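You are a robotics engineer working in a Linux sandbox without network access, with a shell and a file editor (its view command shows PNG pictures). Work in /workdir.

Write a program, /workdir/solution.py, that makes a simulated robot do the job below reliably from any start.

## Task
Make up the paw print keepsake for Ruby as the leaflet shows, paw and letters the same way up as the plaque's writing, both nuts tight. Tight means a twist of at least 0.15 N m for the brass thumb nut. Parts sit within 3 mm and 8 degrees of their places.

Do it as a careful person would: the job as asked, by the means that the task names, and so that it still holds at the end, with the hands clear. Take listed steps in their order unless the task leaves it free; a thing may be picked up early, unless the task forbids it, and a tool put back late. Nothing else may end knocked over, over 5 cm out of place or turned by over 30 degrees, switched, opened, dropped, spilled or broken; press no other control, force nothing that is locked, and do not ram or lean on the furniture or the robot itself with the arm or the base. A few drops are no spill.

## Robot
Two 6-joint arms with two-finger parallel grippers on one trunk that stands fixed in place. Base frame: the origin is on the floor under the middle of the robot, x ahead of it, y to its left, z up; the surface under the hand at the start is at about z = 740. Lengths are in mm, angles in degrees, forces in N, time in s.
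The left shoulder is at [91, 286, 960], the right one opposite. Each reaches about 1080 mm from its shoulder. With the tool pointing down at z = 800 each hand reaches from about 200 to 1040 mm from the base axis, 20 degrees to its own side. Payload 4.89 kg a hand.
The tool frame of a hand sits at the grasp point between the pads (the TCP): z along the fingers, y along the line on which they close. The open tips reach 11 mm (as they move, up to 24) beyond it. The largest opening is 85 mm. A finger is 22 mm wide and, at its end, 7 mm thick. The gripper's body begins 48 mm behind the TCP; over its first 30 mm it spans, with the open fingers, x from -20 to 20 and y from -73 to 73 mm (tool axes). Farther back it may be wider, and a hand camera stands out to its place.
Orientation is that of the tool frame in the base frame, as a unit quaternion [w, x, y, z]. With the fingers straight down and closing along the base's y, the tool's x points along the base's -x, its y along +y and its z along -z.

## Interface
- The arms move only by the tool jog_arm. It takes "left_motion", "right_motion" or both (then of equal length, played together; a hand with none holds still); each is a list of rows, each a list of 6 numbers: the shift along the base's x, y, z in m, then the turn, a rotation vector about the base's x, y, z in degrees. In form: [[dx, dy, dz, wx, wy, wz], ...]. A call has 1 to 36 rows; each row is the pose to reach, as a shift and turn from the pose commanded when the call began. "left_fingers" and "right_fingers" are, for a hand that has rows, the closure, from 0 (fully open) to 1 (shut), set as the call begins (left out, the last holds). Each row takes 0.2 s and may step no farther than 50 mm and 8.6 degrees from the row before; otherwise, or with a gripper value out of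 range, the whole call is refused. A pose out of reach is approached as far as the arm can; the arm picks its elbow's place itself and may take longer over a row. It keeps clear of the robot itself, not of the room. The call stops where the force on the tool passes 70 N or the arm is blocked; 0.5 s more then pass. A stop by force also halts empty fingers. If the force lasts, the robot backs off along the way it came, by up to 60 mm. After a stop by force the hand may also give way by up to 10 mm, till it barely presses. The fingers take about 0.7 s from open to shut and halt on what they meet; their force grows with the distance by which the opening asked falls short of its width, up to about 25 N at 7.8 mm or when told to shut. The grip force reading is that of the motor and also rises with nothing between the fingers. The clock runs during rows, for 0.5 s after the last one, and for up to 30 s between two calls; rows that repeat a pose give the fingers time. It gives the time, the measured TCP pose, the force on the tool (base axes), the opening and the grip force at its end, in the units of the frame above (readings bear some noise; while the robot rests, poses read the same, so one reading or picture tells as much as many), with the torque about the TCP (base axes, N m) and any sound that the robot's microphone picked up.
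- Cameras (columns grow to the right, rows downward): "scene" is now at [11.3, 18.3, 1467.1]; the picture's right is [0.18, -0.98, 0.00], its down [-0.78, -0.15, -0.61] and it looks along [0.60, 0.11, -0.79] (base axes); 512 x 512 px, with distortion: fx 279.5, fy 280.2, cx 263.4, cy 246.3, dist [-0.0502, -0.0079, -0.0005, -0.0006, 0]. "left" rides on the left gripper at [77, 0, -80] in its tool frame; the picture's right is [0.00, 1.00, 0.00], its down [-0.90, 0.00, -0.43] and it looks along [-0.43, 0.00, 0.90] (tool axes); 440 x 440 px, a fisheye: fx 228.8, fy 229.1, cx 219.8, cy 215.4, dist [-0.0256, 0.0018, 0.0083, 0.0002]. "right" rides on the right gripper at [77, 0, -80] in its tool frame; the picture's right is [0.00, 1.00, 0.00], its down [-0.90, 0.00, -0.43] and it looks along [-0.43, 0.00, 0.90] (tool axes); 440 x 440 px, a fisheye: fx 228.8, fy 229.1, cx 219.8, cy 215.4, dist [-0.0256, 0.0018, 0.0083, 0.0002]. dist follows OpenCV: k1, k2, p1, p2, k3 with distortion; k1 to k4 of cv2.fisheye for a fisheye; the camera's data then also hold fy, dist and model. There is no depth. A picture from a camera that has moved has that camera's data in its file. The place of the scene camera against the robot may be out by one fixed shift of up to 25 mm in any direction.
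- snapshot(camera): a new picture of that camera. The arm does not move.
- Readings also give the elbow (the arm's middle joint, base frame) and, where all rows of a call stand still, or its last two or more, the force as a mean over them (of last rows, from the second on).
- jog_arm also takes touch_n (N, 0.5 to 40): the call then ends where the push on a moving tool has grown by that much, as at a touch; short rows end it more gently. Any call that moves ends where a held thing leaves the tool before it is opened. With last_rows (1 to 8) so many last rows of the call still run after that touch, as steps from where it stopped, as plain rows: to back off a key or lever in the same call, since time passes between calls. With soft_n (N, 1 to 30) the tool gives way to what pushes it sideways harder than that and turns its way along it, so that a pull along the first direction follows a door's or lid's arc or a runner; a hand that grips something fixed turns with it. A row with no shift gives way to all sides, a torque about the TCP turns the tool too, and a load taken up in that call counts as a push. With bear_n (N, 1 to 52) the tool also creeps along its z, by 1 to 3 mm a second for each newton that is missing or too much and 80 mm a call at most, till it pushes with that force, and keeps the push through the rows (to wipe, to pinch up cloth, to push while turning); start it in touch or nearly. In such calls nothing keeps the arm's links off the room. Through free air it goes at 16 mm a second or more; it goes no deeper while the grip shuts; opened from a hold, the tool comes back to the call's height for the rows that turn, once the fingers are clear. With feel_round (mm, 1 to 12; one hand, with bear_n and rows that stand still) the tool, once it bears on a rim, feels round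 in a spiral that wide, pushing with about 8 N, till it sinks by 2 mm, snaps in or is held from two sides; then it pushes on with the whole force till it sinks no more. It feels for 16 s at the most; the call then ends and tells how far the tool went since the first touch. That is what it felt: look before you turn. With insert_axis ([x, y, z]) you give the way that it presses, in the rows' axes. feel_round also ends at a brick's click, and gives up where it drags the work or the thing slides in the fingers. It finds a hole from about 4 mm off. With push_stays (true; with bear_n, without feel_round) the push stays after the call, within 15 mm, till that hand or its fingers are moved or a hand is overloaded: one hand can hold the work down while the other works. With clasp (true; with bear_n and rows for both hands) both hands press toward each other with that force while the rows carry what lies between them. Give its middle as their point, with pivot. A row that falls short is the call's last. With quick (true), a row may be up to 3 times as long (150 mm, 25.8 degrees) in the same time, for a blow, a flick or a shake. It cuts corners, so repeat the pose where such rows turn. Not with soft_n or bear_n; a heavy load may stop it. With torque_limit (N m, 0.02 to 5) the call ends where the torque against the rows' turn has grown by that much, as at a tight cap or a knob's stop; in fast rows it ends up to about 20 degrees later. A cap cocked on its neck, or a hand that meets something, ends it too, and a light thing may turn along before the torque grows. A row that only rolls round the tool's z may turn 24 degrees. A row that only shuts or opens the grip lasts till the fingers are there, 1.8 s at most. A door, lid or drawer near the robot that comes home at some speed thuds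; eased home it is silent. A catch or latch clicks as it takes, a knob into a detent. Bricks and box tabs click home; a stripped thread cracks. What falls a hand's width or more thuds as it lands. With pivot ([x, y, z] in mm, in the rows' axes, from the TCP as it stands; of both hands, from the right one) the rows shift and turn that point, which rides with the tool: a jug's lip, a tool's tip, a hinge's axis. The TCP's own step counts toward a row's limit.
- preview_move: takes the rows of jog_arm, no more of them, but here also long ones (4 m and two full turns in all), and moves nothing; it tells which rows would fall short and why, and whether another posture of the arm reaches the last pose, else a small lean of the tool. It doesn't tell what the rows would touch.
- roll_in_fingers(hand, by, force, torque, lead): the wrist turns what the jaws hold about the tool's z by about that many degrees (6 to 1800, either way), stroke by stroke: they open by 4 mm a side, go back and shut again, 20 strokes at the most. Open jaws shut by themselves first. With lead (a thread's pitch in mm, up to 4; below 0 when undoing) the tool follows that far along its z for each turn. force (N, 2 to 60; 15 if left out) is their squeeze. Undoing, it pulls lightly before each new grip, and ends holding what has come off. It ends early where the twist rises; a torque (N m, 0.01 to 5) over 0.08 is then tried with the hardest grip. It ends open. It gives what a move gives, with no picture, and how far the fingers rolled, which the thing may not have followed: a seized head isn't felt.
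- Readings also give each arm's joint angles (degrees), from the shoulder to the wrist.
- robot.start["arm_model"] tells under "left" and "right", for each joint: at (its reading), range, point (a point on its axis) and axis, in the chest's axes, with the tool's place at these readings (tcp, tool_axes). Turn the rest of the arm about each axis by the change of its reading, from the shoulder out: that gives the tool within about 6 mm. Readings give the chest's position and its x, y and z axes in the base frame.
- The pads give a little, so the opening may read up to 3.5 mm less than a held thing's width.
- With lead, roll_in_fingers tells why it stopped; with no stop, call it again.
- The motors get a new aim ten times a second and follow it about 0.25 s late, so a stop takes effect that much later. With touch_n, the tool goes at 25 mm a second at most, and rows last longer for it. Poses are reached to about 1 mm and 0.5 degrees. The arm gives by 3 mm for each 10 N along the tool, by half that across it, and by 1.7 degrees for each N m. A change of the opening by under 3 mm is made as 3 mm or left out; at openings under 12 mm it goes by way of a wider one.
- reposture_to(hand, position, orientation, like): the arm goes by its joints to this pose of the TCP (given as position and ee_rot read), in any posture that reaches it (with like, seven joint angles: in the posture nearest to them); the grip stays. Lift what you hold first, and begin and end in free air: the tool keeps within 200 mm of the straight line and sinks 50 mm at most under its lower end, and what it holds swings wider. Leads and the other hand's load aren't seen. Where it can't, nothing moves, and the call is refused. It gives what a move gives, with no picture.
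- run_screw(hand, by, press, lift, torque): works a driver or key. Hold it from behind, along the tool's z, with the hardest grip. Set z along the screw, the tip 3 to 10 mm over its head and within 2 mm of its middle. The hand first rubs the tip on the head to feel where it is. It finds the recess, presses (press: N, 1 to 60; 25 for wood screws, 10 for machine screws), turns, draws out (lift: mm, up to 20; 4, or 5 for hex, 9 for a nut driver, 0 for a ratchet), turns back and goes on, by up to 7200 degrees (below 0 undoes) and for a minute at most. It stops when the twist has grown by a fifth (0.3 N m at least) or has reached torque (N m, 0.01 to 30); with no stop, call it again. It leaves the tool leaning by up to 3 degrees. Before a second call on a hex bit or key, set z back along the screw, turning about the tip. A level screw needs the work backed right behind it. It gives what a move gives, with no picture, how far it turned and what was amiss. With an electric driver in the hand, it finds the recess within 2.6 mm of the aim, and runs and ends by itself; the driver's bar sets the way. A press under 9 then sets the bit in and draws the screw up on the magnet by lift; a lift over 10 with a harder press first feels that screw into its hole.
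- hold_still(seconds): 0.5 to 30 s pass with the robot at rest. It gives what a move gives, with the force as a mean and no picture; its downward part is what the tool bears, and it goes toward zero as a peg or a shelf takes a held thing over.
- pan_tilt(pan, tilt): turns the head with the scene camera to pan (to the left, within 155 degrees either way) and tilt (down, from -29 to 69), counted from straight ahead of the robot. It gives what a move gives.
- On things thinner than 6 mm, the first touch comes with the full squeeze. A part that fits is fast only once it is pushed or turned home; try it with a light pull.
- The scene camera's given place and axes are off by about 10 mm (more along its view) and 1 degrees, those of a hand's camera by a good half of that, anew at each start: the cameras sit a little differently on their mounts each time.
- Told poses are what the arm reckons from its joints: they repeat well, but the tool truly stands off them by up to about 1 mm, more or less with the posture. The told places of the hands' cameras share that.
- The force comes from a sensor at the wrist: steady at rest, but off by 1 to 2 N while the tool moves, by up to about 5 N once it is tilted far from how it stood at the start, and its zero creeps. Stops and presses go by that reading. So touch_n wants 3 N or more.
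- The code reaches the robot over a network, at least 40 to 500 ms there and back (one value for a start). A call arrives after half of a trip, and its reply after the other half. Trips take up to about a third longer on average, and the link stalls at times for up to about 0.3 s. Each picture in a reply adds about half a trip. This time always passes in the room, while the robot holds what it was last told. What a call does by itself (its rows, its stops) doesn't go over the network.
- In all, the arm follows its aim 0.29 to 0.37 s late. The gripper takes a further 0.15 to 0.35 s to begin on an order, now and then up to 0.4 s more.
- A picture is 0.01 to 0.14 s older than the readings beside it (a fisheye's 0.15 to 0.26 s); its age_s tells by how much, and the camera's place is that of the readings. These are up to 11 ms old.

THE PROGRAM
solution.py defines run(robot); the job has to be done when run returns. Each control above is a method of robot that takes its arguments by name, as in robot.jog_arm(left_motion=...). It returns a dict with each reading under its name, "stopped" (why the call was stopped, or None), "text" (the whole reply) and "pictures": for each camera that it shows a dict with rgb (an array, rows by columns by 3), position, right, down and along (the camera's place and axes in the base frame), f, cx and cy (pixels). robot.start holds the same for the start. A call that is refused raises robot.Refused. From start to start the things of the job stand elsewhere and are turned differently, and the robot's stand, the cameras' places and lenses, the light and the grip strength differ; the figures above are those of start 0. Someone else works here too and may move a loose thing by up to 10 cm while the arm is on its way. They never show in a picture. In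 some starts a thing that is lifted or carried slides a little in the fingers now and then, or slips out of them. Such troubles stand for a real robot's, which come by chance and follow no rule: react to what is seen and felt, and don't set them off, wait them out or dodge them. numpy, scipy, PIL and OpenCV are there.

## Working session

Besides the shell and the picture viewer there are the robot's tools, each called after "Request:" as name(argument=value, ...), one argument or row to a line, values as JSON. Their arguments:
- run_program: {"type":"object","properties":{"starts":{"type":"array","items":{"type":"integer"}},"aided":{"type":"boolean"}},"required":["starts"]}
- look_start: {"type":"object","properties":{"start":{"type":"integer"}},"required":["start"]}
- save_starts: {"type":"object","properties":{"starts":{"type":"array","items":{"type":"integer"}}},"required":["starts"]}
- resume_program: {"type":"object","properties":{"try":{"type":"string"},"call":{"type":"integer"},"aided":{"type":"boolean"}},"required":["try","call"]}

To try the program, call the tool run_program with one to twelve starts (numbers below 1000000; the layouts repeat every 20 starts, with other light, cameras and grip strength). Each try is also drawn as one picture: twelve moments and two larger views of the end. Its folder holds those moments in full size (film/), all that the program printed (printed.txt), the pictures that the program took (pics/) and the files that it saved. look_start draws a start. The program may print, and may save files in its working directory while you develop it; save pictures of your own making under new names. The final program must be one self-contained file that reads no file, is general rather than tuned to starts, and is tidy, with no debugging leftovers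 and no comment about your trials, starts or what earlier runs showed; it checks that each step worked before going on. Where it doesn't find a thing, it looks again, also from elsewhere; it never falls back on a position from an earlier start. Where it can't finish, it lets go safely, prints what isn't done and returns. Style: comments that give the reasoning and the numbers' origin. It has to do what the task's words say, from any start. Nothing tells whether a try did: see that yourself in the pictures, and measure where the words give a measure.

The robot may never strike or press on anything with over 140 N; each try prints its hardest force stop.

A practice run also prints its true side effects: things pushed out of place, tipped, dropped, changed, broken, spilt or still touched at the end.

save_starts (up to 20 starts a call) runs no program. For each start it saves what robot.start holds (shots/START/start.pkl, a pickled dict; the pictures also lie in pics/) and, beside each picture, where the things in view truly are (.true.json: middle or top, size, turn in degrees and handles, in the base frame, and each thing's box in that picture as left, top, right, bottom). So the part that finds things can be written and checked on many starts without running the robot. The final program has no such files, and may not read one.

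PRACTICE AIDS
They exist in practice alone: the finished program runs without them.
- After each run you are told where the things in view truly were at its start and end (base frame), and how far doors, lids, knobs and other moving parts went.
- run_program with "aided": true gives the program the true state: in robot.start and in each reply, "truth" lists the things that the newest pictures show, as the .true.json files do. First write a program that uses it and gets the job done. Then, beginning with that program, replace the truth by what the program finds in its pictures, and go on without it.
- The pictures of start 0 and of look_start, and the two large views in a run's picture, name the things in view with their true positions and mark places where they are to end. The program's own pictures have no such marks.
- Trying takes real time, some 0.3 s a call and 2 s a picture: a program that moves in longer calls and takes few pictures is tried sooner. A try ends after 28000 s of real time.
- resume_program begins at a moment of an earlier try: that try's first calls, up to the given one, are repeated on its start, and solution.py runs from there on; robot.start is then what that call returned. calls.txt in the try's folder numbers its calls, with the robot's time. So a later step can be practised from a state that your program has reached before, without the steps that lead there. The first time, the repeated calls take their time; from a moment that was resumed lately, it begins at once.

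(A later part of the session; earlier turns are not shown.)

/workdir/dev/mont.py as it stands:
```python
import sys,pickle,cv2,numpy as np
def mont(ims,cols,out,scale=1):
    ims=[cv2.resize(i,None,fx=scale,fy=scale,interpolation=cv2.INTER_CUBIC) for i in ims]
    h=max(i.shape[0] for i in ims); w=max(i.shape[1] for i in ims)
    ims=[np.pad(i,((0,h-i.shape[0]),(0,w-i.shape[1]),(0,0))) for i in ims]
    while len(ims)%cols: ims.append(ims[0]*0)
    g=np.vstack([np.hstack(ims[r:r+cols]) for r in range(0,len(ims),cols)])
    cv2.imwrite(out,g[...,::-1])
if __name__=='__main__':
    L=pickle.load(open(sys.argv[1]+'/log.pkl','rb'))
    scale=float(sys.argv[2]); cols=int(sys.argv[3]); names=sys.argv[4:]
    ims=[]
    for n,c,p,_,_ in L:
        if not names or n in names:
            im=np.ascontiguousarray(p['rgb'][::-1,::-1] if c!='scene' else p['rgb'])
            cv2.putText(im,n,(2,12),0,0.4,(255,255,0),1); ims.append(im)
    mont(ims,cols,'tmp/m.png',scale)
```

View /workdir/runs/050_start7295/film.png

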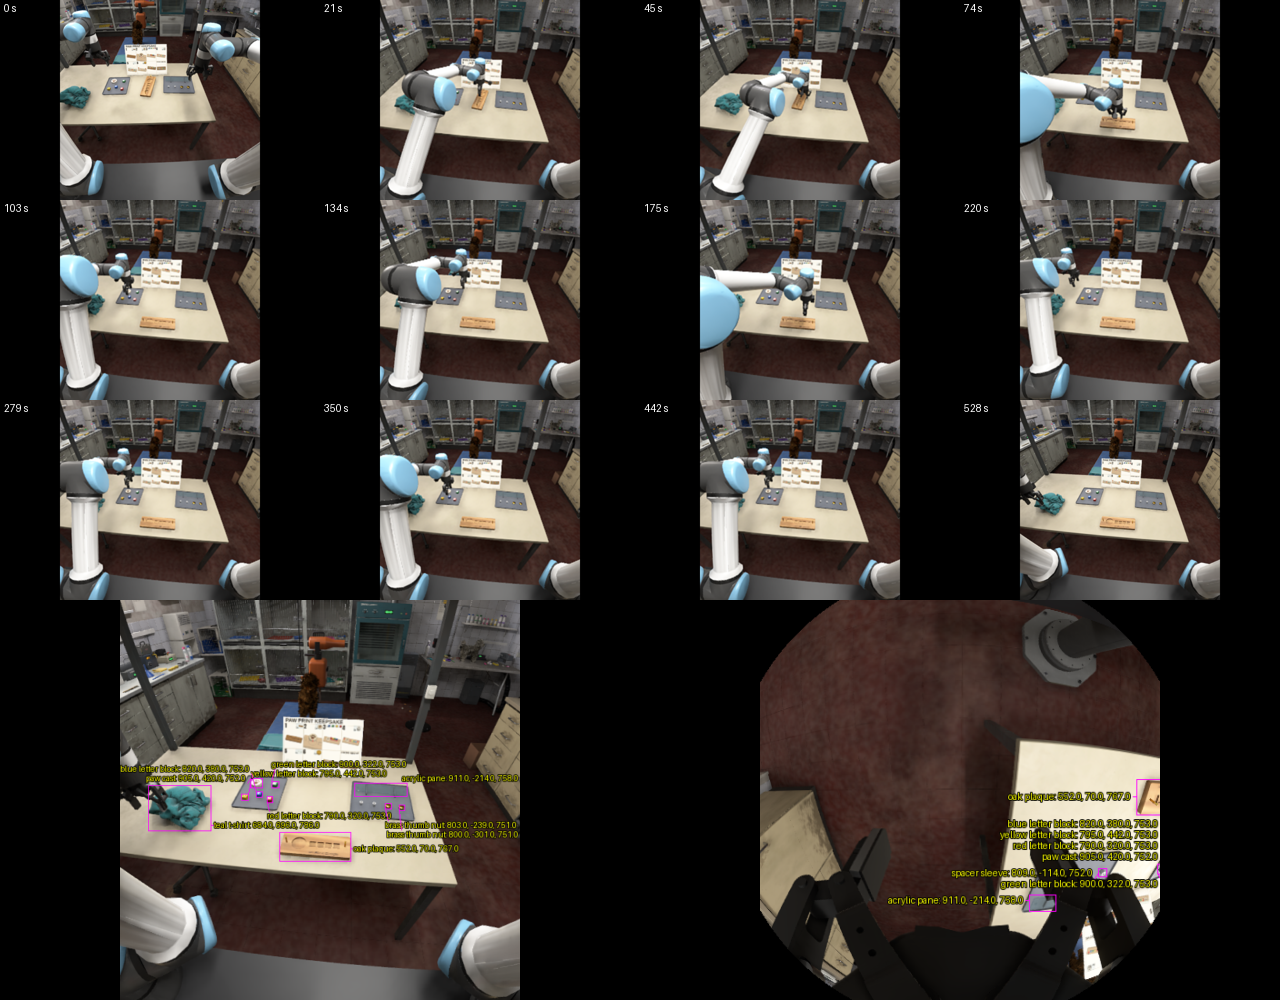

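```bash
cd /workdir; cmp solution.py tmp/final_v1.py && echo same; ls runs/050_start7295/pics | head -100; cat runs/050_start7295/printed.txt | head -40
```

```text
same
000_left.json
000_left.png
000_right.json
000_right.png
000_scene.json
000_scene.png
005_scene.json
005_scene.png
008_left.json
008_left.png
010_left.json
010_left.png
013_left.json
013_left.png
015_left.json
015_left.png
018_left.json
018_left.png
020_left.json
020_left.png
027_left.json
027_left.png
040_left.json
040_left.png
042_left.json
042_left.png
045_left.json
045_left.png
047_left.json
047_left.png
050_left.json
050_left.png
054_left.json
054_left.png
056_left.json
056_left.png
059_left.json
059_left.png
061_left.json
061_left.png
064_left.json
064_left.png
066_left.json
066_left.png
069_left.json
069_left.png
071_left.json
071_left.png
073_left.json
073_left.png
076_left.json
076_left.png
078_left.json
078_left.png
081_left.json
081_left.png
083_left.json
083_left.png
086_left.json
086_left.png
088_left.json
088_left.png
090_left.json
090_left.png
093_left.json
093_left.png
095_left.json
095_left.png
097_left.json
097_left.png
100_left.json
100_left.png
102_left.json
102_left.png
104_left.json
104_left.png
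107_left.json
107_left.png
109_left.json
109_left.png
111_left.json
111_left.png
113_left.json
113_left.png
116_left.json
116_left.png
118_left.json
118_left.png
121_left.json
121_left.png
123_left.json
123_left.png
125_left.json
125_left.png
127_left.json
127_left.png
130_left.json
130_left.png
132_left.json
132_left.png
Try 1 of 16: the paw cast is not to be seen.
Try 2 of 16: the paw cast is not to be seen.
Try 3 of 16: the paw cast is not to be seen.
Try 4 of 16: the paw cast is not to be seen.
Try 5 of 16: the paw cast is not to be seen.
Try 6 of 16: the paw cast is not to be seen.
Try 7 of 16: the paw cast is not to be seen.
Try 8 of 16: the paw cast is not to be seen.
Try 9 of 16: the paw cast is not to be seen.
Try 10 of 16: the paw cast is not to be seen.
Try 11 of 16: the paw cast is not to be seen.
Try 12 of 16: the paw cast is not to be seen.
Try 13 of 16: the paw cast is not to be seen.
Try 14 of 16: the paw cast is not to be seen.
Try 15 of 16: the paw cast is not to be seen.
Try 16 of 16: the paw cast is not to be seen.
Not finished: 16 tries at one step failed.
```

```bash
cd /workdir; cat src/40_parts.py
```

```text
# ---------------------------------------------------------------------------
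# The parts. Sizes and prints are in mm, measured like the plaque's.
# ---------------------------------------------------------------------------

TRAY_FLOOR = 4.0  # above the table
RAILS = 14.0  # the same for the two rails on which the pane lies in its tray
PANE_TOP = 24.0  # above the plaque: a spacer and the pane


def drawn(outlines, half, cell):
    """A print as a picture: 1 on the ink. Outlines within others are holes."""
    size = 2 * round(half / cell) + 1
    canvas = np.zeros((size * 5, size * 5), np.uint8)
    cv2.fillPoly(canvas, [np.round(np.array(o) * 5 / cell + size * 2.5 - 0.5).astype(np.int32) for o in outlines], 255)
    return cv2.GaussianBlur(cv2.resize(canvas, (size, size), interpolation=cv2.INTER_AREA) / np.float32(255), (0, 0), 1)


def match_prints(view, places, pattern, cell, slack):
    """Shift (by up to `slack` mm) and turn a print's picture till it fits best round
    each of the places. Gives the poses where it correlates by 0.7 or more."""
    half = len(pattern) // 2 * cell + slack
    size, found = 2 * round(half / cell) + 1, []
    for place in places:
        grey, best = light(Plan(view, pose(*place), (1.42 * half,) * 2, cell).rgb), (0.7, [])
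        for yaw in range(0, 360, 6):
            turn = cv2.getRotationMatrix2D((len(grey) // 2,) * 2, yaw, 1)
            turn[:, 2] -= len(grey) // 2 - size // 2
            scores = cv2.matchTemplate(cv2.warpAffine(grey, turn, (size, size)), pattern, cv2.TM_CCOEFF_NORMED)
            _, score, _, spot = cv2.minMaxLoc(scores)
            if score > best[0]:
                best = (score, [compose(pose(*place, yaw), pose(*(np.array(spot) - len(scores) // 2) * cell, 0))])
        found += best[1]
    return found


def skyline(eye, points, normals, height, *how):
    """An upright body's edge against what lies behind it: its top where the wall
    is turned away from the eye, its foot where the wall shows."""
    shows = facing(eye, points, normals) > 0
    return Edges(points - np.outer(shows, [0, 0, height]), normals, *how)


class Part:
    """What all parts share. A kind of part gives its `shape` for fit() and its
    `guesses` in a plan; the figures below are those of a part that goes in a pocket."""

    norm = 2  # of its footprint: 2 for a disc, infinity for a square
    symmetry = 360.0  # the turn after which it looks the same; 0 if it is round
    entry, rest = 0.0, -POCKET_DEPTH  # its foot above the plaque: meeting its seat, and seated
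    perches = (rest, 0.0)  # the same where it may come to lie on the plaque
    floors = (TRAY_FLOOR,)  # its foot above the table elsewhere, to within 5 mm
    turns = (0, 90, 30, 120, 60, 150)  # of the jaws against it, the best first
    tilts = ()  # the figures of its tilt, if a print on it shows that
    asides = (0.0,)  # how far behind its middle the fingers may take it, the best first
    grip_z = 9.0  # the fingertips above its foot
    give = 3.5  # how much less than its width the opening may read
    guides = (-12.0, 12.0)  # the places along its x that have to meet the seat
    cell = 1.0  # a plan's mm a pixel
    sure, fair = 0.6, 0.38  # the share of its edges that must fit: anywhere, and where it is known to be
    blur = 0.6  # mm by which two sightings of it in the fingers may differ without a slide
    sink = 2.5  # a hand that stops more than this above the seat has not got it in
    droop = 0.0  # how much lower than its grip it may hang after a slide

    def fit(self, views, at, more=(), reaches=(4, 2, 1.5)):
        """Fit its place, its turn if it shows one, and `more` figures of its pose."""
        return fit(views, self.shape, at, ((0, 1, 3) if self.symmetry else (0, 1)) + more, reaches)

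    def locate(self, views, at):
        """Its exact pose from a view from straight above and one from the side, which
        together give its height too. After a fall it may lie on something, raised and tilted."""
        at = self.fit(views[:1], pose(*at[:4]), (), (10, 5, 2))[0]
        best = self.confirm(views, self.fit(views, at, (2,), (8, 4, 2))[0])
        if self.tilts and best[1] < 0.8:
            slopes = ((0, 0), (20, 0), (-20, 0), (0, 20), (0, -20))
            starts = [raised(at, dz) + pose(0, 0, 0, 0, *slope) for dz in (0, 12) for slope in slopes]
            askew = max((self.fit(views, start, (2, *self.tilts), (10, 6, 3, 1.5)) for start in starts), key=lambda f: f[1])
            if askew[1] > best[1] + 0.15:
                return askew
        return best

    def confirm(self, views, at):
        """Fit each view by itself, as the arm's figures for them may differ by a mm.
        Gives the pose in the last view and the worse share."""
        fits = [self.fit([view], at, (), (3, 1.5)) for view in views]
        return fits[-1][0], min(share for _, share in fits)

    def follow(self, view, at):
        """Its pose in the fingers or in its seat, near `at`; None if it does not show
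        there. Shadows and neighbours spoil more of its edges than in the open."""
        at, share = self.fit([view], at)
        dbg('follow', self.key, share)  # dev
        return at if share > self.fair else None

    def toppled(self):
        """The same part as it shows on its side, if it can lie so."""
        return None

    def hides(self, eye, points):
        """Which points its body hides from the eye, all in its own frame. 2 mm are added for blur."""
        hidden = np.zeros(len(points), bool)
        for z in np.linspace(-self.height, 0, 6):
            crossing = points + (eye - points) * ((z - points[:, 2]) / (eye[2] - points[:, 2]))[:, None]
            hidden |= np.linalg.norm(crossing[:, :2], self.norm, axis=1) < self.width / 2 + 2
        return hidden & (points[:, 2] < -3)

    def sightings(self, view, around, half, floor):
        """Poses of such parts lying at the height `floor`, the surest first."""
        plan = Plan(view, pose(*around[:2], floor + self.height), (half, half), self.cell)
        fits = [self.fit([view], at, self.tilts, (6, 4, 3, 1.5)) for at in self.guesses(view, plan)]
        return [at for at, share in sorted(fits, key=lambda f: -f[1]) if share > self.sure]


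class Block(Part):
    """A letter block. Its print gives both its place and which way is up."""

    width, height, norm = 24.0, 19.5, np.inf
    turns, asides, tilts = (0, 90), (0.0, 10.0, -10.0), (4, 5)
    # Limits of tint() on its paint, with room for a camera's colour cast.
    PAINT = {"R": ((0.65, -0.3), (2.5, 0.5)), "U": ((0.05, 0.75), (0.42, 3.0)),
             "B": ((-1.6, 0.25), (-0.3, 1.3)), "Y": ((-1.3, -1.2), (-0.15, -0.25))}
    # Outer edges run counter-clockwise, holes clockwise.
    LETTERS = {
        "R": [[(-7.8, -8.7), (-4.1, -8.7), (-4.1, -2.2), (0, -2.2), (4, -8.7), (8.1, -8.7), (3.8, -1.7),
               (6.5, 0.5), (7.3, 3), (7, 5.7), (5, 8), (2, 8.8), (-7.8, 8.8)],
              [(-4.1, 0.9), (-4.1, 5.7), (1.8, 5.7), (3.5, 4.4), (3.5, 2.3), (1.8, 1)]],
        "U": [[(-7.6, 8.6), (-7.6, -3), (-6.4, -6.2), (-3.6, -8), (-0.3, -8.4), (3.1, -7.9), (5.8, -6), (7, -3),
               (7, 8.6), (3.7, 8.6), (3.6, -2.8), (2.3, -5), (-0.3, -5.8), (-2.9, -5.1), (-4.2, -2.8), (-4.3, 8.6)]],
        "B": [[(-7.8, -8.7), (2.2, -8.7), (5.4, -7.8), (7.5, -5.3), (7.5, -2.4), (6.3, -0.6), (4.4, 0.4),
               (6.2, 2.1), (6.6, 4.9), (5.2, 7.6), (1.6, 8.8), (-7.8, 8.8)],
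              [(-4.1, 1.7), (-4.1, 5.9), (1.1, 5.9), (2.7, 4.7), (2.7, 3), (1.1, 1.8)],
              [(-4.1, -5.8), (-4.1, -1.1), (1.9, -1.2), (3.7, -2.6), (3.6, -4.5), (1.9, -5.7)]],
        "Y": [[(-2.2, -8.7), (1.6, -8.7), (1.6, -1.6), (7.8, 8.7), (3.8, 8.7), (-0.3, 1.7), (-4.4, 8.7),
               (-8.4, 8.7), (-2.2, -1.6)]]}

    def __init__(self, letter):
        self.key, self.name = letter, f"letter {letter}"
        ink = -1 if letter == "U" else 1  # the U is dark, the others are white
        self.pattern = ink * drawn(self.LETTERS[letter], 10.5, 0.5)
        points, normals = (np.concatenate(c) for c in zip(*(polygon(o, 1.2, 0.6) for o in self.LETTERS[letter])))
        self.print = Edges(points, normals, lambda rgb: ink * light(rgb) / light(rgb).mean(1, keepdims=True), 0.08)

    def shape(self, eye):
        return [self.print]

    def painted(self, plan):
        """The middles of the patches that have its colour."""
        low, high = self.PAINT[self.key]
        colour = tint(cv2.GaussianBlur(plan.rgb, (0, 0), 0.8))
        return [plan.middle(p) for p in plan.patches(np.all((colour > low) & (colour < high), -1), 60, 2000)]

    def guesses(self, view, plan):
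        return match_prints(view, self.painted(plan), self.pattern, 0.5, 16)

    def toppled(self):
        return ToppledBlock(self.key)


def paintiness(rgb):
    """How much there is of the colour at the start of each line, less any shade of that at its end."""
    inside, outside = unit(rgb[:, :4].mean(1)), unit(rgb[:, -4:].mean(1))
    paint = inside - outside * (inside * outside).sum(1, keepdims=True)
    return (rgb * paint[:, None]).sum(-1) / light(rgb).mean(1, keepdims=True)


class ToppledBlock(Block):
    """A letter block on its side, its print toward +x or -x. Without the raised print
    it is 18 mm deep; its rounded edges take up to 0.5 mm off the outline."""

    height, symmetry, tilts, perches = Block.width, 180.0, (), (0.0,)
    sure, fair, give = 0.45, 0.35, 9.0  # the jaws may have to take it by its depth

    def shape(self, eye):
        return [skyline(eye, *rectangle(8.9, 11.9, 1.5, 2, -0.5), self.height - 1.5, paintiness, 0.02)]

    def guesses(self, view, plan):
        # Its walls show too, so a patch's middle is the place at half its height.
        places = [p + (p - view.eye) * [1, 1, 0] * self.height / 2 / (view.eye[2] - p[2]) for p in self.painted(plan)]
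        fits = [[self.fit([view], pose(*place, yaw), (), (6, 3, 1.5)) for yaw in range(0, 180, 30)] for place in places]
        return [max(turned, key=lambda f: f[1])[0] for turned in fits]

    def faces_camera(self, view, at):
        """Whether its upper face is the wall toward the camera. With the print, a wall's
        brightness spreads by 0.4; without, by 0.1."""
        y, z = np.mgrid[-8:9, -20:-3]
        x = np.sign(to_own(at, view.eye)[0]) * Block.height / 2 + 0 * y
        uneven = np.log(light(view.sample(view.project(to_base(at, np.dstack([x, y, z]))))) + 8).std()
        dbg('uneven', uneven)  # dev
        return uneven > 0.28


class Paw(Part):
    """The paw cast: a cream disc with five brown pads, the toes toward its +y."""

    key, name = "paw", "paw cast"
    width, height, guides, tilts = 56.0, 17.0, (0.0,), (4, 5)
    # Middle and half sizes of each pad; they are ovals with squarish shoulders.
    PADS = [(0, -7.8, 10.1, 8.4), (-14.25, 3.35, 3.9, 5), (14.25, 3.35, 3.9, 5), (-5.35, 12.1, 4, 5.3), (5.35, 12.1, 4, 5.3)]

    def __init__(self):
        oval = ring(1, count=20)[0][:, :2]
        oval /= (np.abs(oval) ** 2.4).sum(1, keepdims=True) ** (1 / 2.4)
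        pads = [oval * (a, b) + (x, y) for x, y, a, b in self.PADS]
        self.pattern = -drawn(pads, 20, 0.8)
        self.pads = [np.concatenate(c) for c in zip(*(polygon(o[::-1], 3) for o in pads))]

    def shape(self, eye):
        rim, outward = ring(27.95, z=-1.5, count=90)  # the lower edge of its chamfer
        points, normals = self.pads
        # The pads are sunk, so only the near side of each has a clean edge.
        return [Edges(rim, outward, shade, 0.04),
                Edges(points, normals, shade, 0.08).only(facing(eye, points, normals) < 0.05)]

    def guesses(self, view, plan):
        colour = tint(cv2.GaussianBlur(plan.rgb, (0, 0), 0.8))
        brown = (colour[..., 0] > 0.3) & (colour[..., 1] > 0.1) & (colour[..., 1] < 0.65)
        return match_prints(view, [plan.middle(p) for p in plan.patches(brown, 80, 450)], self.pattern, 0.8, 13)


class Spacer(Part):
    """A metal sleeve. Its top mirrors the room, from white to dark grey, but is
    always even and brighter than the bore."""

    key, name = "spacer", "spacer"
    width, height, symmetry, guides = 16.0, 16.0, 0.0, (0.0,)
    entry, rest, perches, grip_z = STUD_HEIGHT, 0.0, (0.0,), 4.0
    sure, fair = 0.72, 0.45  # the hole of an R or a paw's toe fits about half of its edges

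    def shape(self, eye):
        bore, outward = ring(3.3, count=24)
        return [Edges(bore, -outward, shade, 0.06),
                Edges(*ring(8.05, count=40), lambda rgb: -np.abs(shade(rgb) - 1), 0.03)]

    def guesses(self, view, plan):
        grey = np.log(light(plan.rgb) + 8)
        reach = round(8 / plan.cell)
        radius = np.hypot(*np.mgrid[-reach:reach + 1, -reach:reach + 1]) * plan.cell

        def mean(image, mask):
            return cv2.filter2D(image, -1, (mask / mask.sum()).astype(np.float32))

        face = (radius > 4.4) & (radius < 6.9)
        level = mean(grey, face)
        uneven = np.sqrt(np.maximum(mean(grey ** 2, face) - level ** 2, 0))
        score = (level - mean(grey, radius < 2.3)) / (uneven + 0.05)
        score *= plan.seen & (np.abs(mean(tint(plan.rgb).sum(-1), face)) < 0.4)
        peaks = (score > 2.5) & (score == ndimage.maximum_filter(score, reach))
        return [pose(*plan.place(column, row)) for row, column in np.argwhere(peaks)]

    def toppled(self):
        return ToppledSpacer()


class ToppledSpacer(Spacer):
    """A spacer on its side, along x. It shows as a white stripe between grey flanks. Its
    height does not show, so the fingertips go to where they pass its axis on tray and table alike."""

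    symmetry, turns, asides, floors, grip_z = 180.0, (0, 90), (0.0, 7.0, -7.0), (0.0,), 5.5

    def sightings(self, view, around, half, floor):
        plan = Plan(view, pose(*around[:2], floor + self.height), (half, half), 1.25)
        white = np.log(plan.rgb[..., 2] + 8)  # table and oak have least of blue

        def score(along, across):
            halves = [(np.abs(along - x) < 2) & (np.abs(across) < 2.5) for x in (-5, 5)]
            around = [(np.abs(along - x) < 2) & (np.abs(across) < 2.5) for x in (-11, 11)]
            around += [(np.abs(along) < 7) & (np.abs(across - y) < 1.5) for y in (-7, 7)]
            return np.min([plan.mean(white, m) for m in halves], 0) - np.max([plan.mean(white, m) for m in around], 0)

        def likely(at):
            """It is grey all over, about as bright as the table, and the same all along."""
            rgb = Plan(view, at, (6, 6), 1).rgb
            stripes = light(rgb).mean(1)
            self.scores.append(np.round([np.abs(tint(rgb.mean(1))).max(), stripes.max() / table, stripes.var() / light(rgb).var()], 2))  # dev
            grey = np.abs(tint(rgb.mean(1))).max() < 0.3
            return grey and stripes.max() > 0.7 * table and stripes.var() > 0.8 * light(rgb).var()

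        table = np.percentile(light(view.rgb), 85)
        self.scores = []  # dev
        self.peaks = plan.peaks(14, score, 0.12)  # dev
        self.steps = plan.scores  # dev
        return [at for at in self.peaks if likely(at)]  # dev
        return [at for at in plan.peaks(14, score, 0.12) if likely(at)]

    def locate(self, views, at):
        found = self.sightings(views[0], at, 25, at[2] - self.height)
        return (found[0], 1.0) if found else (at, 0.0)

    def faces_camera(self, view, at):
        return True  # either end may be its upper one


def brassiness(rgb):
    """Lack of blue. Brass has next to none, even in its dark reflections."""
    return np.minimum((0.8 * rgb[..., 1] - rgb[..., 2]) / light(rgb).mean(1, keepdims=True), 0.3)


class Nut(Part):
    """A brass cap nut: a 3 mm boss, then twelve flats, 26 mm across and 9 high, then
    a low dome. Its `height` and its frame's origin are those of the flats' upper rim."""

    key, name = "nut", "thumb nut"
    width, height, symmetry, guides = 26.0, 12.0, 0.0, (0.0,)
    entry, rest, grip_z = STUD_HEIGHT, STUD_HEIGHT - 3.3, 3.0  # its thread begins 3.3 mm in
    perches = (PANE_TOP,)
    sure, fair = 0.25, 0.22  # a lit rim is white; a bare stud fits 0.15 at the most
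    blur, sink = 2.0, 1.6

    def shape(self, eye):
        return [skyline(eye, *ring(13.3, count=60), 9, brassiness, 0.06)]

    def locate(self, views, at):
        """From the side it seems 2 mm higher than touch shows it to be; but it can't lie in the table."""
        at, share = super().locate(views, at)
        return raised(at, max(-2, TABLE_Z + self.height - at[2])), share

    def guesses(self, view, plan):
        colour = tint(cv2.GaussianBlur(plan.rgb, (0, 0), 0.8))
        brass = ndimage.binary_fill_holes((colour[..., 1] > 0.7) & (colour[..., 0] > 0.1) & (colour[..., 0] < 0.6))
        return [self.fit([view], pose(*plan.middle(p)), (), (12,))[0] for p in plan.patches(brass, 250, 1200)]


def greenness(rgb):
    """Green over red, and 0.4 of green over blue: with that, table and tray come out alike."""
    return rgb @ [-1, 1.4, -0.4] / light(rgb).mean(1, keepdims=True)


class Pane(Part):
    """The acrylic pane. It lays a pale blue-green over what is behind it, but for a
    7 mm hole for each stud."""

    key, name = "pane", "pane"
    width, height, symmetry, guides, turns = 58.0, 8.0, 180.0, STUD_X, (0,)
    entry, rest, perches, floors = STUD_HEIGHT, Spacer.height, (Spacer.height,), (RAILS, 0.0)
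    asides, grip_z = (30.0, 5.0, -20.0), -1.0  # with the first, the camera looks straight down on one hole
    cell, sure, fair = 3.0, 0.4, 0.26
    droop = 25.0  # its far end, if it turns by 9 degrees between the pads

    def shape(self, eye):
        return [skyline(eye, *rectangle(128, 29, 3, 8), self.height, greenness, 0.012, 7)]

    def locate(self, views, at):
        """Its ends are easily mistaken for the tray's rim, so the nearer hole tells how it lies lengthwise."""
        hole = min((compose(at, pose(x, 0, -self.height / 2)) for x in STUD_X), key=lambda p: apart(p, views[1].eye))
        plan = Plan(views[1], hole, (40, 12), 0.5)
        haze = ndimage.uniform_filter(plan.rgb @ [-1.0, 1.0, 1.0], 8)
        around = np.min([np.roll(haze, step, axis) for step in (-15, 15) for axis in (0, 1)], 0)
        score = np.where(plan.seen & (np.abs(plan.x) < 32) & (np.abs(plan.y) < 4), around - haze, -np.inf)
        row, column = np.unravel_index(score.argmax(), score.shape)
        return self.confirm(views, self.fit(views, at + pose(*(plan.place(column, row) - hole[:3])), (2,))[0])

    def follow(self, view, at):
        """Over the bright plaque its outline is clear and long enough to give height and tilt as well.
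        A wide search finds it after a slide, a narrow one is safe from the writing beneath it."""
        fits = [fit_long(view, self.shape, at, (0, 1, 2, 3, 4), reaches) for reaches in ((3, 1.5), (10, 5, 3, 1.5))]
        at, share = max(fits, key=lambda f: f[1])
        dbg('follow', self.key, share)  # dev
        return at if share > 0.6 else None

    def hides(self, eye, points):
        return np.zeros(len(points), bool)

    def guesses(self, view, plan):
        green = ndimage.median_filter(tint(plan.rgb) @ [-1, 0.4], 13)  # 39 mm: the nuts beside it drop out
        green[green < -0.3] = 0  # the red floor would make the table beside it seem green

        def score(along, across):
            inside, *sides = [(np.abs(along) < 127) & (np.abs(across - y) < half)
                              for y, half in ((0, 27), (-38, 5), (38, 5))]
            beside = np.maximum(*(plan.mean(green, side) for side in sides))
            return (plan.total(green, inside) - beside * plan.total(1, inside)) / inside.sum()

        places = plan.peaks(135, score, 0.025)  # half of what a dull camera shows
        return [self.fit([view], at, (), (14,))[0] for at in places[:1]]
```

```bash
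cd /workdir; cat src/20_view.py; cat dev/lib.py
```

```text
# ---------------------------------------------------------------------------
# Pictures
# ---------------------------------------------------------------------------

# A hand camera's nominal place and axes (right, down, along) in the hand's frame.
CAMERA_AT = np.array([-77.0, 0.0, 80.0])
CAMERA_AXES = FLIP @ Rotation.from_euler("ZX", [90, -25.5], degrees=True).as_matrix()


class View:
    """A picture with its lens. For a hand's camera, `told_at` is its told place in the hand's
    frame, `mount` is how it truly sits against that (mm and degrees, in its own axes), `gap`
    is the hand's opening and `lift` is what the arm's told heights lack."""

    def __init__(self, picture, mount=None, gap=None, lift=0.0, told_at=CAMERA_AT):
        self.lens, self.gap = picture, gap
        self.rgb = picture["rgb"].astype(np.float32)
        u, _, vt = np.linalg.svd(np.column_stack([picture[k] for k in ("right", "down", "along")]))
        self.told_axes, self.told_eye = u @ vt, np.add(picture["position"], [0, 0, lift])
        hand_axes = self.told_axes @ CAMERA_AXES.T
        self.hand = pose_from(self.told_eye - hand_axes @ told_at, hand_axes)
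        self.set_mount(np.zeros(6) if mount is None else mount)

    def set_mount(self, mount):
        self.eye = self.told_eye + self.told_axes @ mount[:3]
        self.axes = self.told_axes @ Rotation.from_rotvec(mount[3:], degrees=True).as_matrix()

    def project(self, points):
        """Pixels of points in the base frame, by OpenCV's two lens models."""
        x, y, z = np.moveaxis((np.asarray(points, float) - self.eye) @ self.axes, -1, 0)
        k = self.lens["dist"]
        if self.lens["model"] == "fisheye":
            r = np.hypot(x, y) + 1e-9
            t = np.minimum(np.arctan2(r, z), 1.5)
            gain = t * np.polyval([k[3], k[2], k[1], k[0], 1], t * t) / r
            u, v = gain * x, gain * y
        else:
            x, y = (np.clip(c / np.maximum(z, 1e-6), -1.3, 1.3) for c in (x, y))
            r2 = x * x + y * y
            gain = np.polyval([k[4], k[1], k[0], 1], r2)
            u = x * gain + 2 * k[2] * x * y + k[3] * (r2 + 2 * x * x)
            v = y * gain + 2 * k[3] * x * y + k[2] * (r2 + 2 * y * y)
        return np.stack([self.lens["f"] * u + self.lens["cx"], self.lens["fy"] * v + self.lens["cy"]], -1)

    def sample(self, pixels):
        pixels = pixels.astype(np.float32)
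        return np.maximum(cv2.remap(self.rgb, pixels[..., 0], pixels[..., 1], cv2.INTER_CUBIC), 1)

    def sees(self, points):
        """Which points lie in the picture and clear of the camera's own gripper."""
        pixels = self.project(points)
        size = np.array(self.rgb.shape[1::-1])
        seen = np.all((pixels > 4) & (pixels < size - 5), axis=-1)
        if self.gap is None:
            return seen
        seen &= np.linalg.norm(pixels - size / 2, axis=-1) < 250  # the fisheye's lit circle
        eye, ends = to_own(self.hand, self.eye), to_own(self.hand, points)
        # Follow each ray through the slab that the 22 mm wide fingers take up.
        for x in (-12.0, 0.0, 12.0):
            share = (x - eye[0]) / np.maximum(ends[..., 0] - eye[0], 1e-6)
            y = np.abs(eye[1] + share * (ends[..., 1] - eye[1])) - self.gap / 2
            z = eye[2] + share * (ends[..., 2] - eye[2]) + tip_reach(self.gap)
            pad = (z > -1.5) & (y > -1) & (y < 10 + 0.35 * z)
            links = (z > 33) & (y > -10) & (y < 65) | (z > 58) & (y < 65)
            seen &= ~((share < 1) & (pad | links))
        return seen


class Plan:
    """A picture redrawn as seen from straight above, true at the height of `at`."""

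    def __init__(self, view, at, half, cell):
        self.at, self.cell = at, cell
        self.x, self.y = np.meshgrid(*(np.arange(-round(h / cell), round(h / cell) + 1) * cell for h in half))
        points = to_base(at, np.stack([self.x, self.y, 0 * self.x], -1))
        self.rgb, self.seen = view.sample(view.project(points)), view.sees(points)

    def place(self, column, row):
        return to_base(self.at, [self.x[0, 0] + column * self.cell, self.y[0, 0] + row * self.cell, 0])

    def patches(self, mask, least, most):
        """The patches of `mask` with an area (mm^2) in that range, each as a mask."""
        mask = cv2.morphologyEx((mask & self.seen).astype(np.uint8), cv2.MORPH_OPEN, np.ones((3, 3)))
        _, labels, stats, _ = cv2.connectedComponentsWithStats(mask)
        return [labels == i for i, s in enumerate(stats) if i and least < s[4] * self.cell ** 2 < most]

    def middle(self, patch):
        return self.place(*np.argwhere(patch).mean(0)[::-1])

    def total(self, image, mask):
        """At each place, the sum of the seen part of `image` under `mask` laid there."""
        return cv2.filter2D(np.float32(image * self.seen), -1, np.float32(mask), borderType=cv2.BORDER_CONSTANT)

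    def mean(self, image, mask):
        """The same as a mean; not a number where under a third of the mask is seen."""
        count = self.total(1, mask)
        return self.total(image, mask) / np.where(count > mask.sum() / 3, count, np.nan)

    def peaks(self, radius, score, least):
        """The poses, good but for half a turn, at which a long thing scores over `least` and better
        than anywhere near, the best first. `score` gets masks' coordinates along and across it, in mm."""
        reach = round(radius / self.cell)
        y, x = np.mgrid[-reach:reach + 1, -reach:reach + 1] * self.cell
        best, yaws = np.zeros(self.x.shape), np.zeros(self.x.shape)
        for yaw in range(0, 180, 3):
            c, s = np.cos(np.radians(yaw)), np.sin(np.radians(yaw))
            scores = np.nan_to_num(score(c * x + s * y, c * y - s * x))
            yaws[scores > best] = yaw
            best = np.maximum(best, scores)
        spots = np.argwhere((best > least) & (best == ndimage.maximum_filter(best, 2 * reach + 1)))
        self.scores = sorted((best[tuple(spot)] for spot in spots), reverse=True)  # dev
        return [pose(*self.place(column, row), self.at[3] + yaws[row, column])
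                for row, column in sorted(spots, key=lambda spot: -best[tuple(spot)])]

    def against_table(self):
        """Brightness as a share of the table's, and tint() less the table's. The
        table is the largest bright thing about."""
        grey, colour = light(self.rgb), tint(self.rgb)
        bright = self.seen & (grey >= np.percentile(grey[self.seen], 70))
        return grey / np.median(grey[bright]), colour - np.median(colour[bright], 0)


def light(rgb):
    return rgb.mean(-1)


def tint(rgb):
    """Logs of red over green and of green over blue: about (0, 0) on a tray,
    (0.08, 0.17) on the table and (0.28, 0.43) on oak, give or take 0.05 of cast."""
    return np.log((rgb[..., :2] + 4) / (rgb[..., 1:] + 4))


# ---------------------------------------------------------------------------
# Fitting a thing's known edges to a picture
# ---------------------------------------------------------------------------

class Edges:
    """Points along edges in a thing's frame, with level normals, and a `signal`
    of the colours that falls by `least` a pixel or more along the normal. Colours
    are averaged over `smear` pixels to either side along the edge, against grain."""

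    def __init__(self, points, normals, signal, least, smear=1):
        self.points, self.normals, self.signal, self.least, self.smear = points, normals, signal, least, smear

    def only(self, keep):
        return Edges(self.points[keep], self.normals[keep], self.signal, self.least, self.smear)

    def moved(self, by):
        return Edges(to_base(by, self.points), self.normals @ axes(by).T, self.signal, self.least, self.smear)


def ring(radius, z=0.0, x=0.0, count=48):
    angle = np.arange(count) * 2 * np.pi / count
    normals = np.column_stack([np.cos(angle), np.sin(angle), 0 * angle])
    return radius * normals + [x, 0, z], normals


def polygon(corners, step, trim=0.0, z=0.0):
    """Points and outward normals along a polygon given counter-clockwise."""
    corners = np.asarray(corners, float)
    points, normals = [], []
    for a, b in zip(corners, np.roll(corners, -1, 0)):
        length, along = np.linalg.norm(b - a), unit(b - a)
        count = max(1, round((length - 2 * trim) / step))
        for s in trim + (np.arange(count) + 0.5) / count * (length - 2 * trim):
            points.append([*(a + s * along), z])
            normals.append([along[1], -along[0], 0])
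    return np.array(points), np.array(normals)


def rectangle(half_x, half_y, step, trim, z=0.0, x=0.0):
    corners = [(x - half_x, -half_y), (x + half_x, -half_y), (x + half_x, half_y), (x - half_x, half_y)]
    return polygon(corners, step, trim, z)


def facing(eye, points, normals):
    """Tangent of the angle at which an upright wall under each point shows to the
    eye; below 0 the wall is turned away and the point lies on the skyline."""
    rays = eye - points
    return (rays * normals).sum(-1) / np.maximum(rays[..., 2], 1)


def trace(view, at, edges, reach):
    """Look up to `reach` pixels across each edge point for the steepest fall of
    its signal. Gives the points found, their pixels and the normals there."""
    points = to_base(at, edges.points)
    pixels = view.project(points)
    along = unit(view.project(to_base(at, edges.points + 0.1 * np.cross([0, 0, 1], edges.normals))) - pixels)
    across = np.column_stack([-along[:, 1], along[:, 0]])
    across *= np.sign(((view.project(to_base(at, edges.points + 0.1 * edges.normals)) - pixels) * across).sum(1))[:, None]
    steps = np.arange(-reach - 2, reach + 2.01, 0.25)
    line = pixels[:, None] + steps[:, None] * across[:, None]
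    colours = np.mean([view.sample(line + 0.8 * i * along[:, None]) for i in range(-edges.smear, edges.smear + 1)], 0)
    fall = -4 * ndimage.gaussian_filter1d(edges.signal(colours), 2, axis=1, order=1)[:, 7:-7]
    best = fall[:, 1:-1].argmax(1) + 1
    before, peak, after = (fall[np.arange(len(best)), best + i] for i in (-1, 0, 1))
    offset = steps[7:-7][best] + 0.125 * np.clip((before - after) / np.minimum(before - 2 * peak + after, -1e-9), -1, 1)
    found = (peak > edges.least) & (peak >= np.maximum(before, after))
    return edges.points[found], (pixels + offset[:, None] * across)[found], across[found]


def trace_all(view, at, shape, reach):
    """Trace the visible part of `shape`, a function of the eye's place in the
    thing's frame. Also tells how many points were looked for."""
    groups = [e.only(view.sees(to_base(at, e.points))) for e in shape(to_own(at, view.eye))]
    traced = [trace(view, at, e, reach) for e in groups if len(e.points)]
    empty = (np.zeros((0, 3)), np.zeros((0, 2)), np.zeros((0, 2)))
    return [np.concatenate(c) for c in zip(empty, *traced)], sum(len(e.points) for e in groups)


def misses(view, at, traced):
    points, pixels, normals = traced
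    return ((view.project(to_base(at, points)) - pixels) * normals).sum(1)


def fit(views, shape, at, free=(0, 1, 3), reaches=(4, 2, 1.5)):
    """Move the pose `at` in its `free` figures till the shape lies on the pictures'
    edges. Gives the pose and, of the worst picture, the share of edge points that
    lie within 0.8 pixels."""
    at, free = at.copy(), list(free)
    for reach in reaches:
        traces = [trace_all(view, at, shape, reach) for view in views]
        if min(len(traced[0]) for traced, _ in traces) < 6:
            return at, 0.0
        start = at[free]

        def errors(values):
            at[free] = values
            stay = 0.1 * (values - start)  # holds a figure that no edge in view fixes
            return np.concatenate([misses(view, at, traced) for view, (traced, _) in zip(views, traces)] + [stay])

        if free:
            at[free] = least_squares(errors, start, loss="cauchy", f_scale=max(0.4, reach / 4)).x
    return at, worst_share(views, at, traces)


def fit_long(view, shape, at, free, reaches):
    """fit() for a long thing. Its sides fit wherever it has slid along them, so the share
    is no better than that of its cross edges, as far off as they show well."""
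    def crosswise(eye):
        return [e.only((np.abs(e.normals[:, 0]) > 0.7) & (np.abs(e.points[:, 0] - eye[0]) < 200)) for e in shape(eye)]

    at, share = fit([view], shape, at, free, reaches)
    return at, min(share, fit([view], crosswise, at, (), (1.5,))[1])


def worst_share(views, at, traces):
    return min(np.sum(np.abs(misses(view, at, traced)) < 0.8) / max(sought, 1)
               for view, (traced, sought) in zip(views, traces))
import glob, pickle, json, os, sys
def dbg(*a): pass
for f in sorted(glob.glob('/workdir/src/*.py')): exec(compile(open(f).read(), f, 'exec'))
from mont import mont
np.set_printoptions(precision=2, suppress=True, linewidth=200)
def u8(a): return np.ascontiguousarray(np.clip(a,0,255).astype(np.uint8))
def log(run):
    d=glob.glob(f'/workdir/runs/{run}' if '_' in run else f'/workdir/runs/{run}*')[0]
    L=pickle.load(open(d+'/log.pkl','rb'))
    if L and 'rgb' not in L[0]['pic']:
        fs=sorted([f for f in glob.glob(d+'/pics/*.png') if f.endswith(('left.png','right.png')) and not os.path.basename(f).startswith('000')],key=lambda f:int(os.path.basename(f).split('_')[0]))
        for e,f in zip(L,fs[-len(L):]): e['file']=f
    return L
def V(e):
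    if 'rgb' not in e['pic']: e['pic']['rgb']=cv2.imread(e['file'])[...,::-1].copy()
    return View(e['pic'],e['mount'],e['gap'],e.get('lift',0),e.get('told_at',CAMERA_AT))
def label(im,t):
    im=u8(im); cv2.putText(im,str(t),(2,12),0,0.45,(255,255,0),1); return im
def overlay(v,shape,at,scale=2,reach=1.5,box=None):
    im=u8(cv2.resize(v.rgb,None,fx=scale,fy=scale,interpolation=cv2.INTER_CUBIC))
    for e in shape(to_own(at,v.eye)):
        e=e.only(v.sees(to_base(at,e.points)))
        if not len(e.points): continue
        for p in v.project(to_base(at,e.points)): cv2.circle(im,tuple(int(x) for x in (p+.5)*scale),1,(255,0,0),-1)
        t=trace(v,at,e,reach); m=np.abs(misses(v,at,t))<0.8
        for p in t[1][m]: cv2.circle(im,tuple(int(x) for x in (p+.5)*scale),1,(0,255,0),-1)
    if box:
        c=(v.project(at[:3])*scale).astype(int); b=box*scale
        im=np.pad(im,((b,b),(b,b),(0,0)))[c[1]:c[1]+2*b,c[0]:c[0]+2*b]
    return u8(im[::-1,::-1])
def T(e,name): return [t for t in (e['truth'] or []) if name in t['name']]
```

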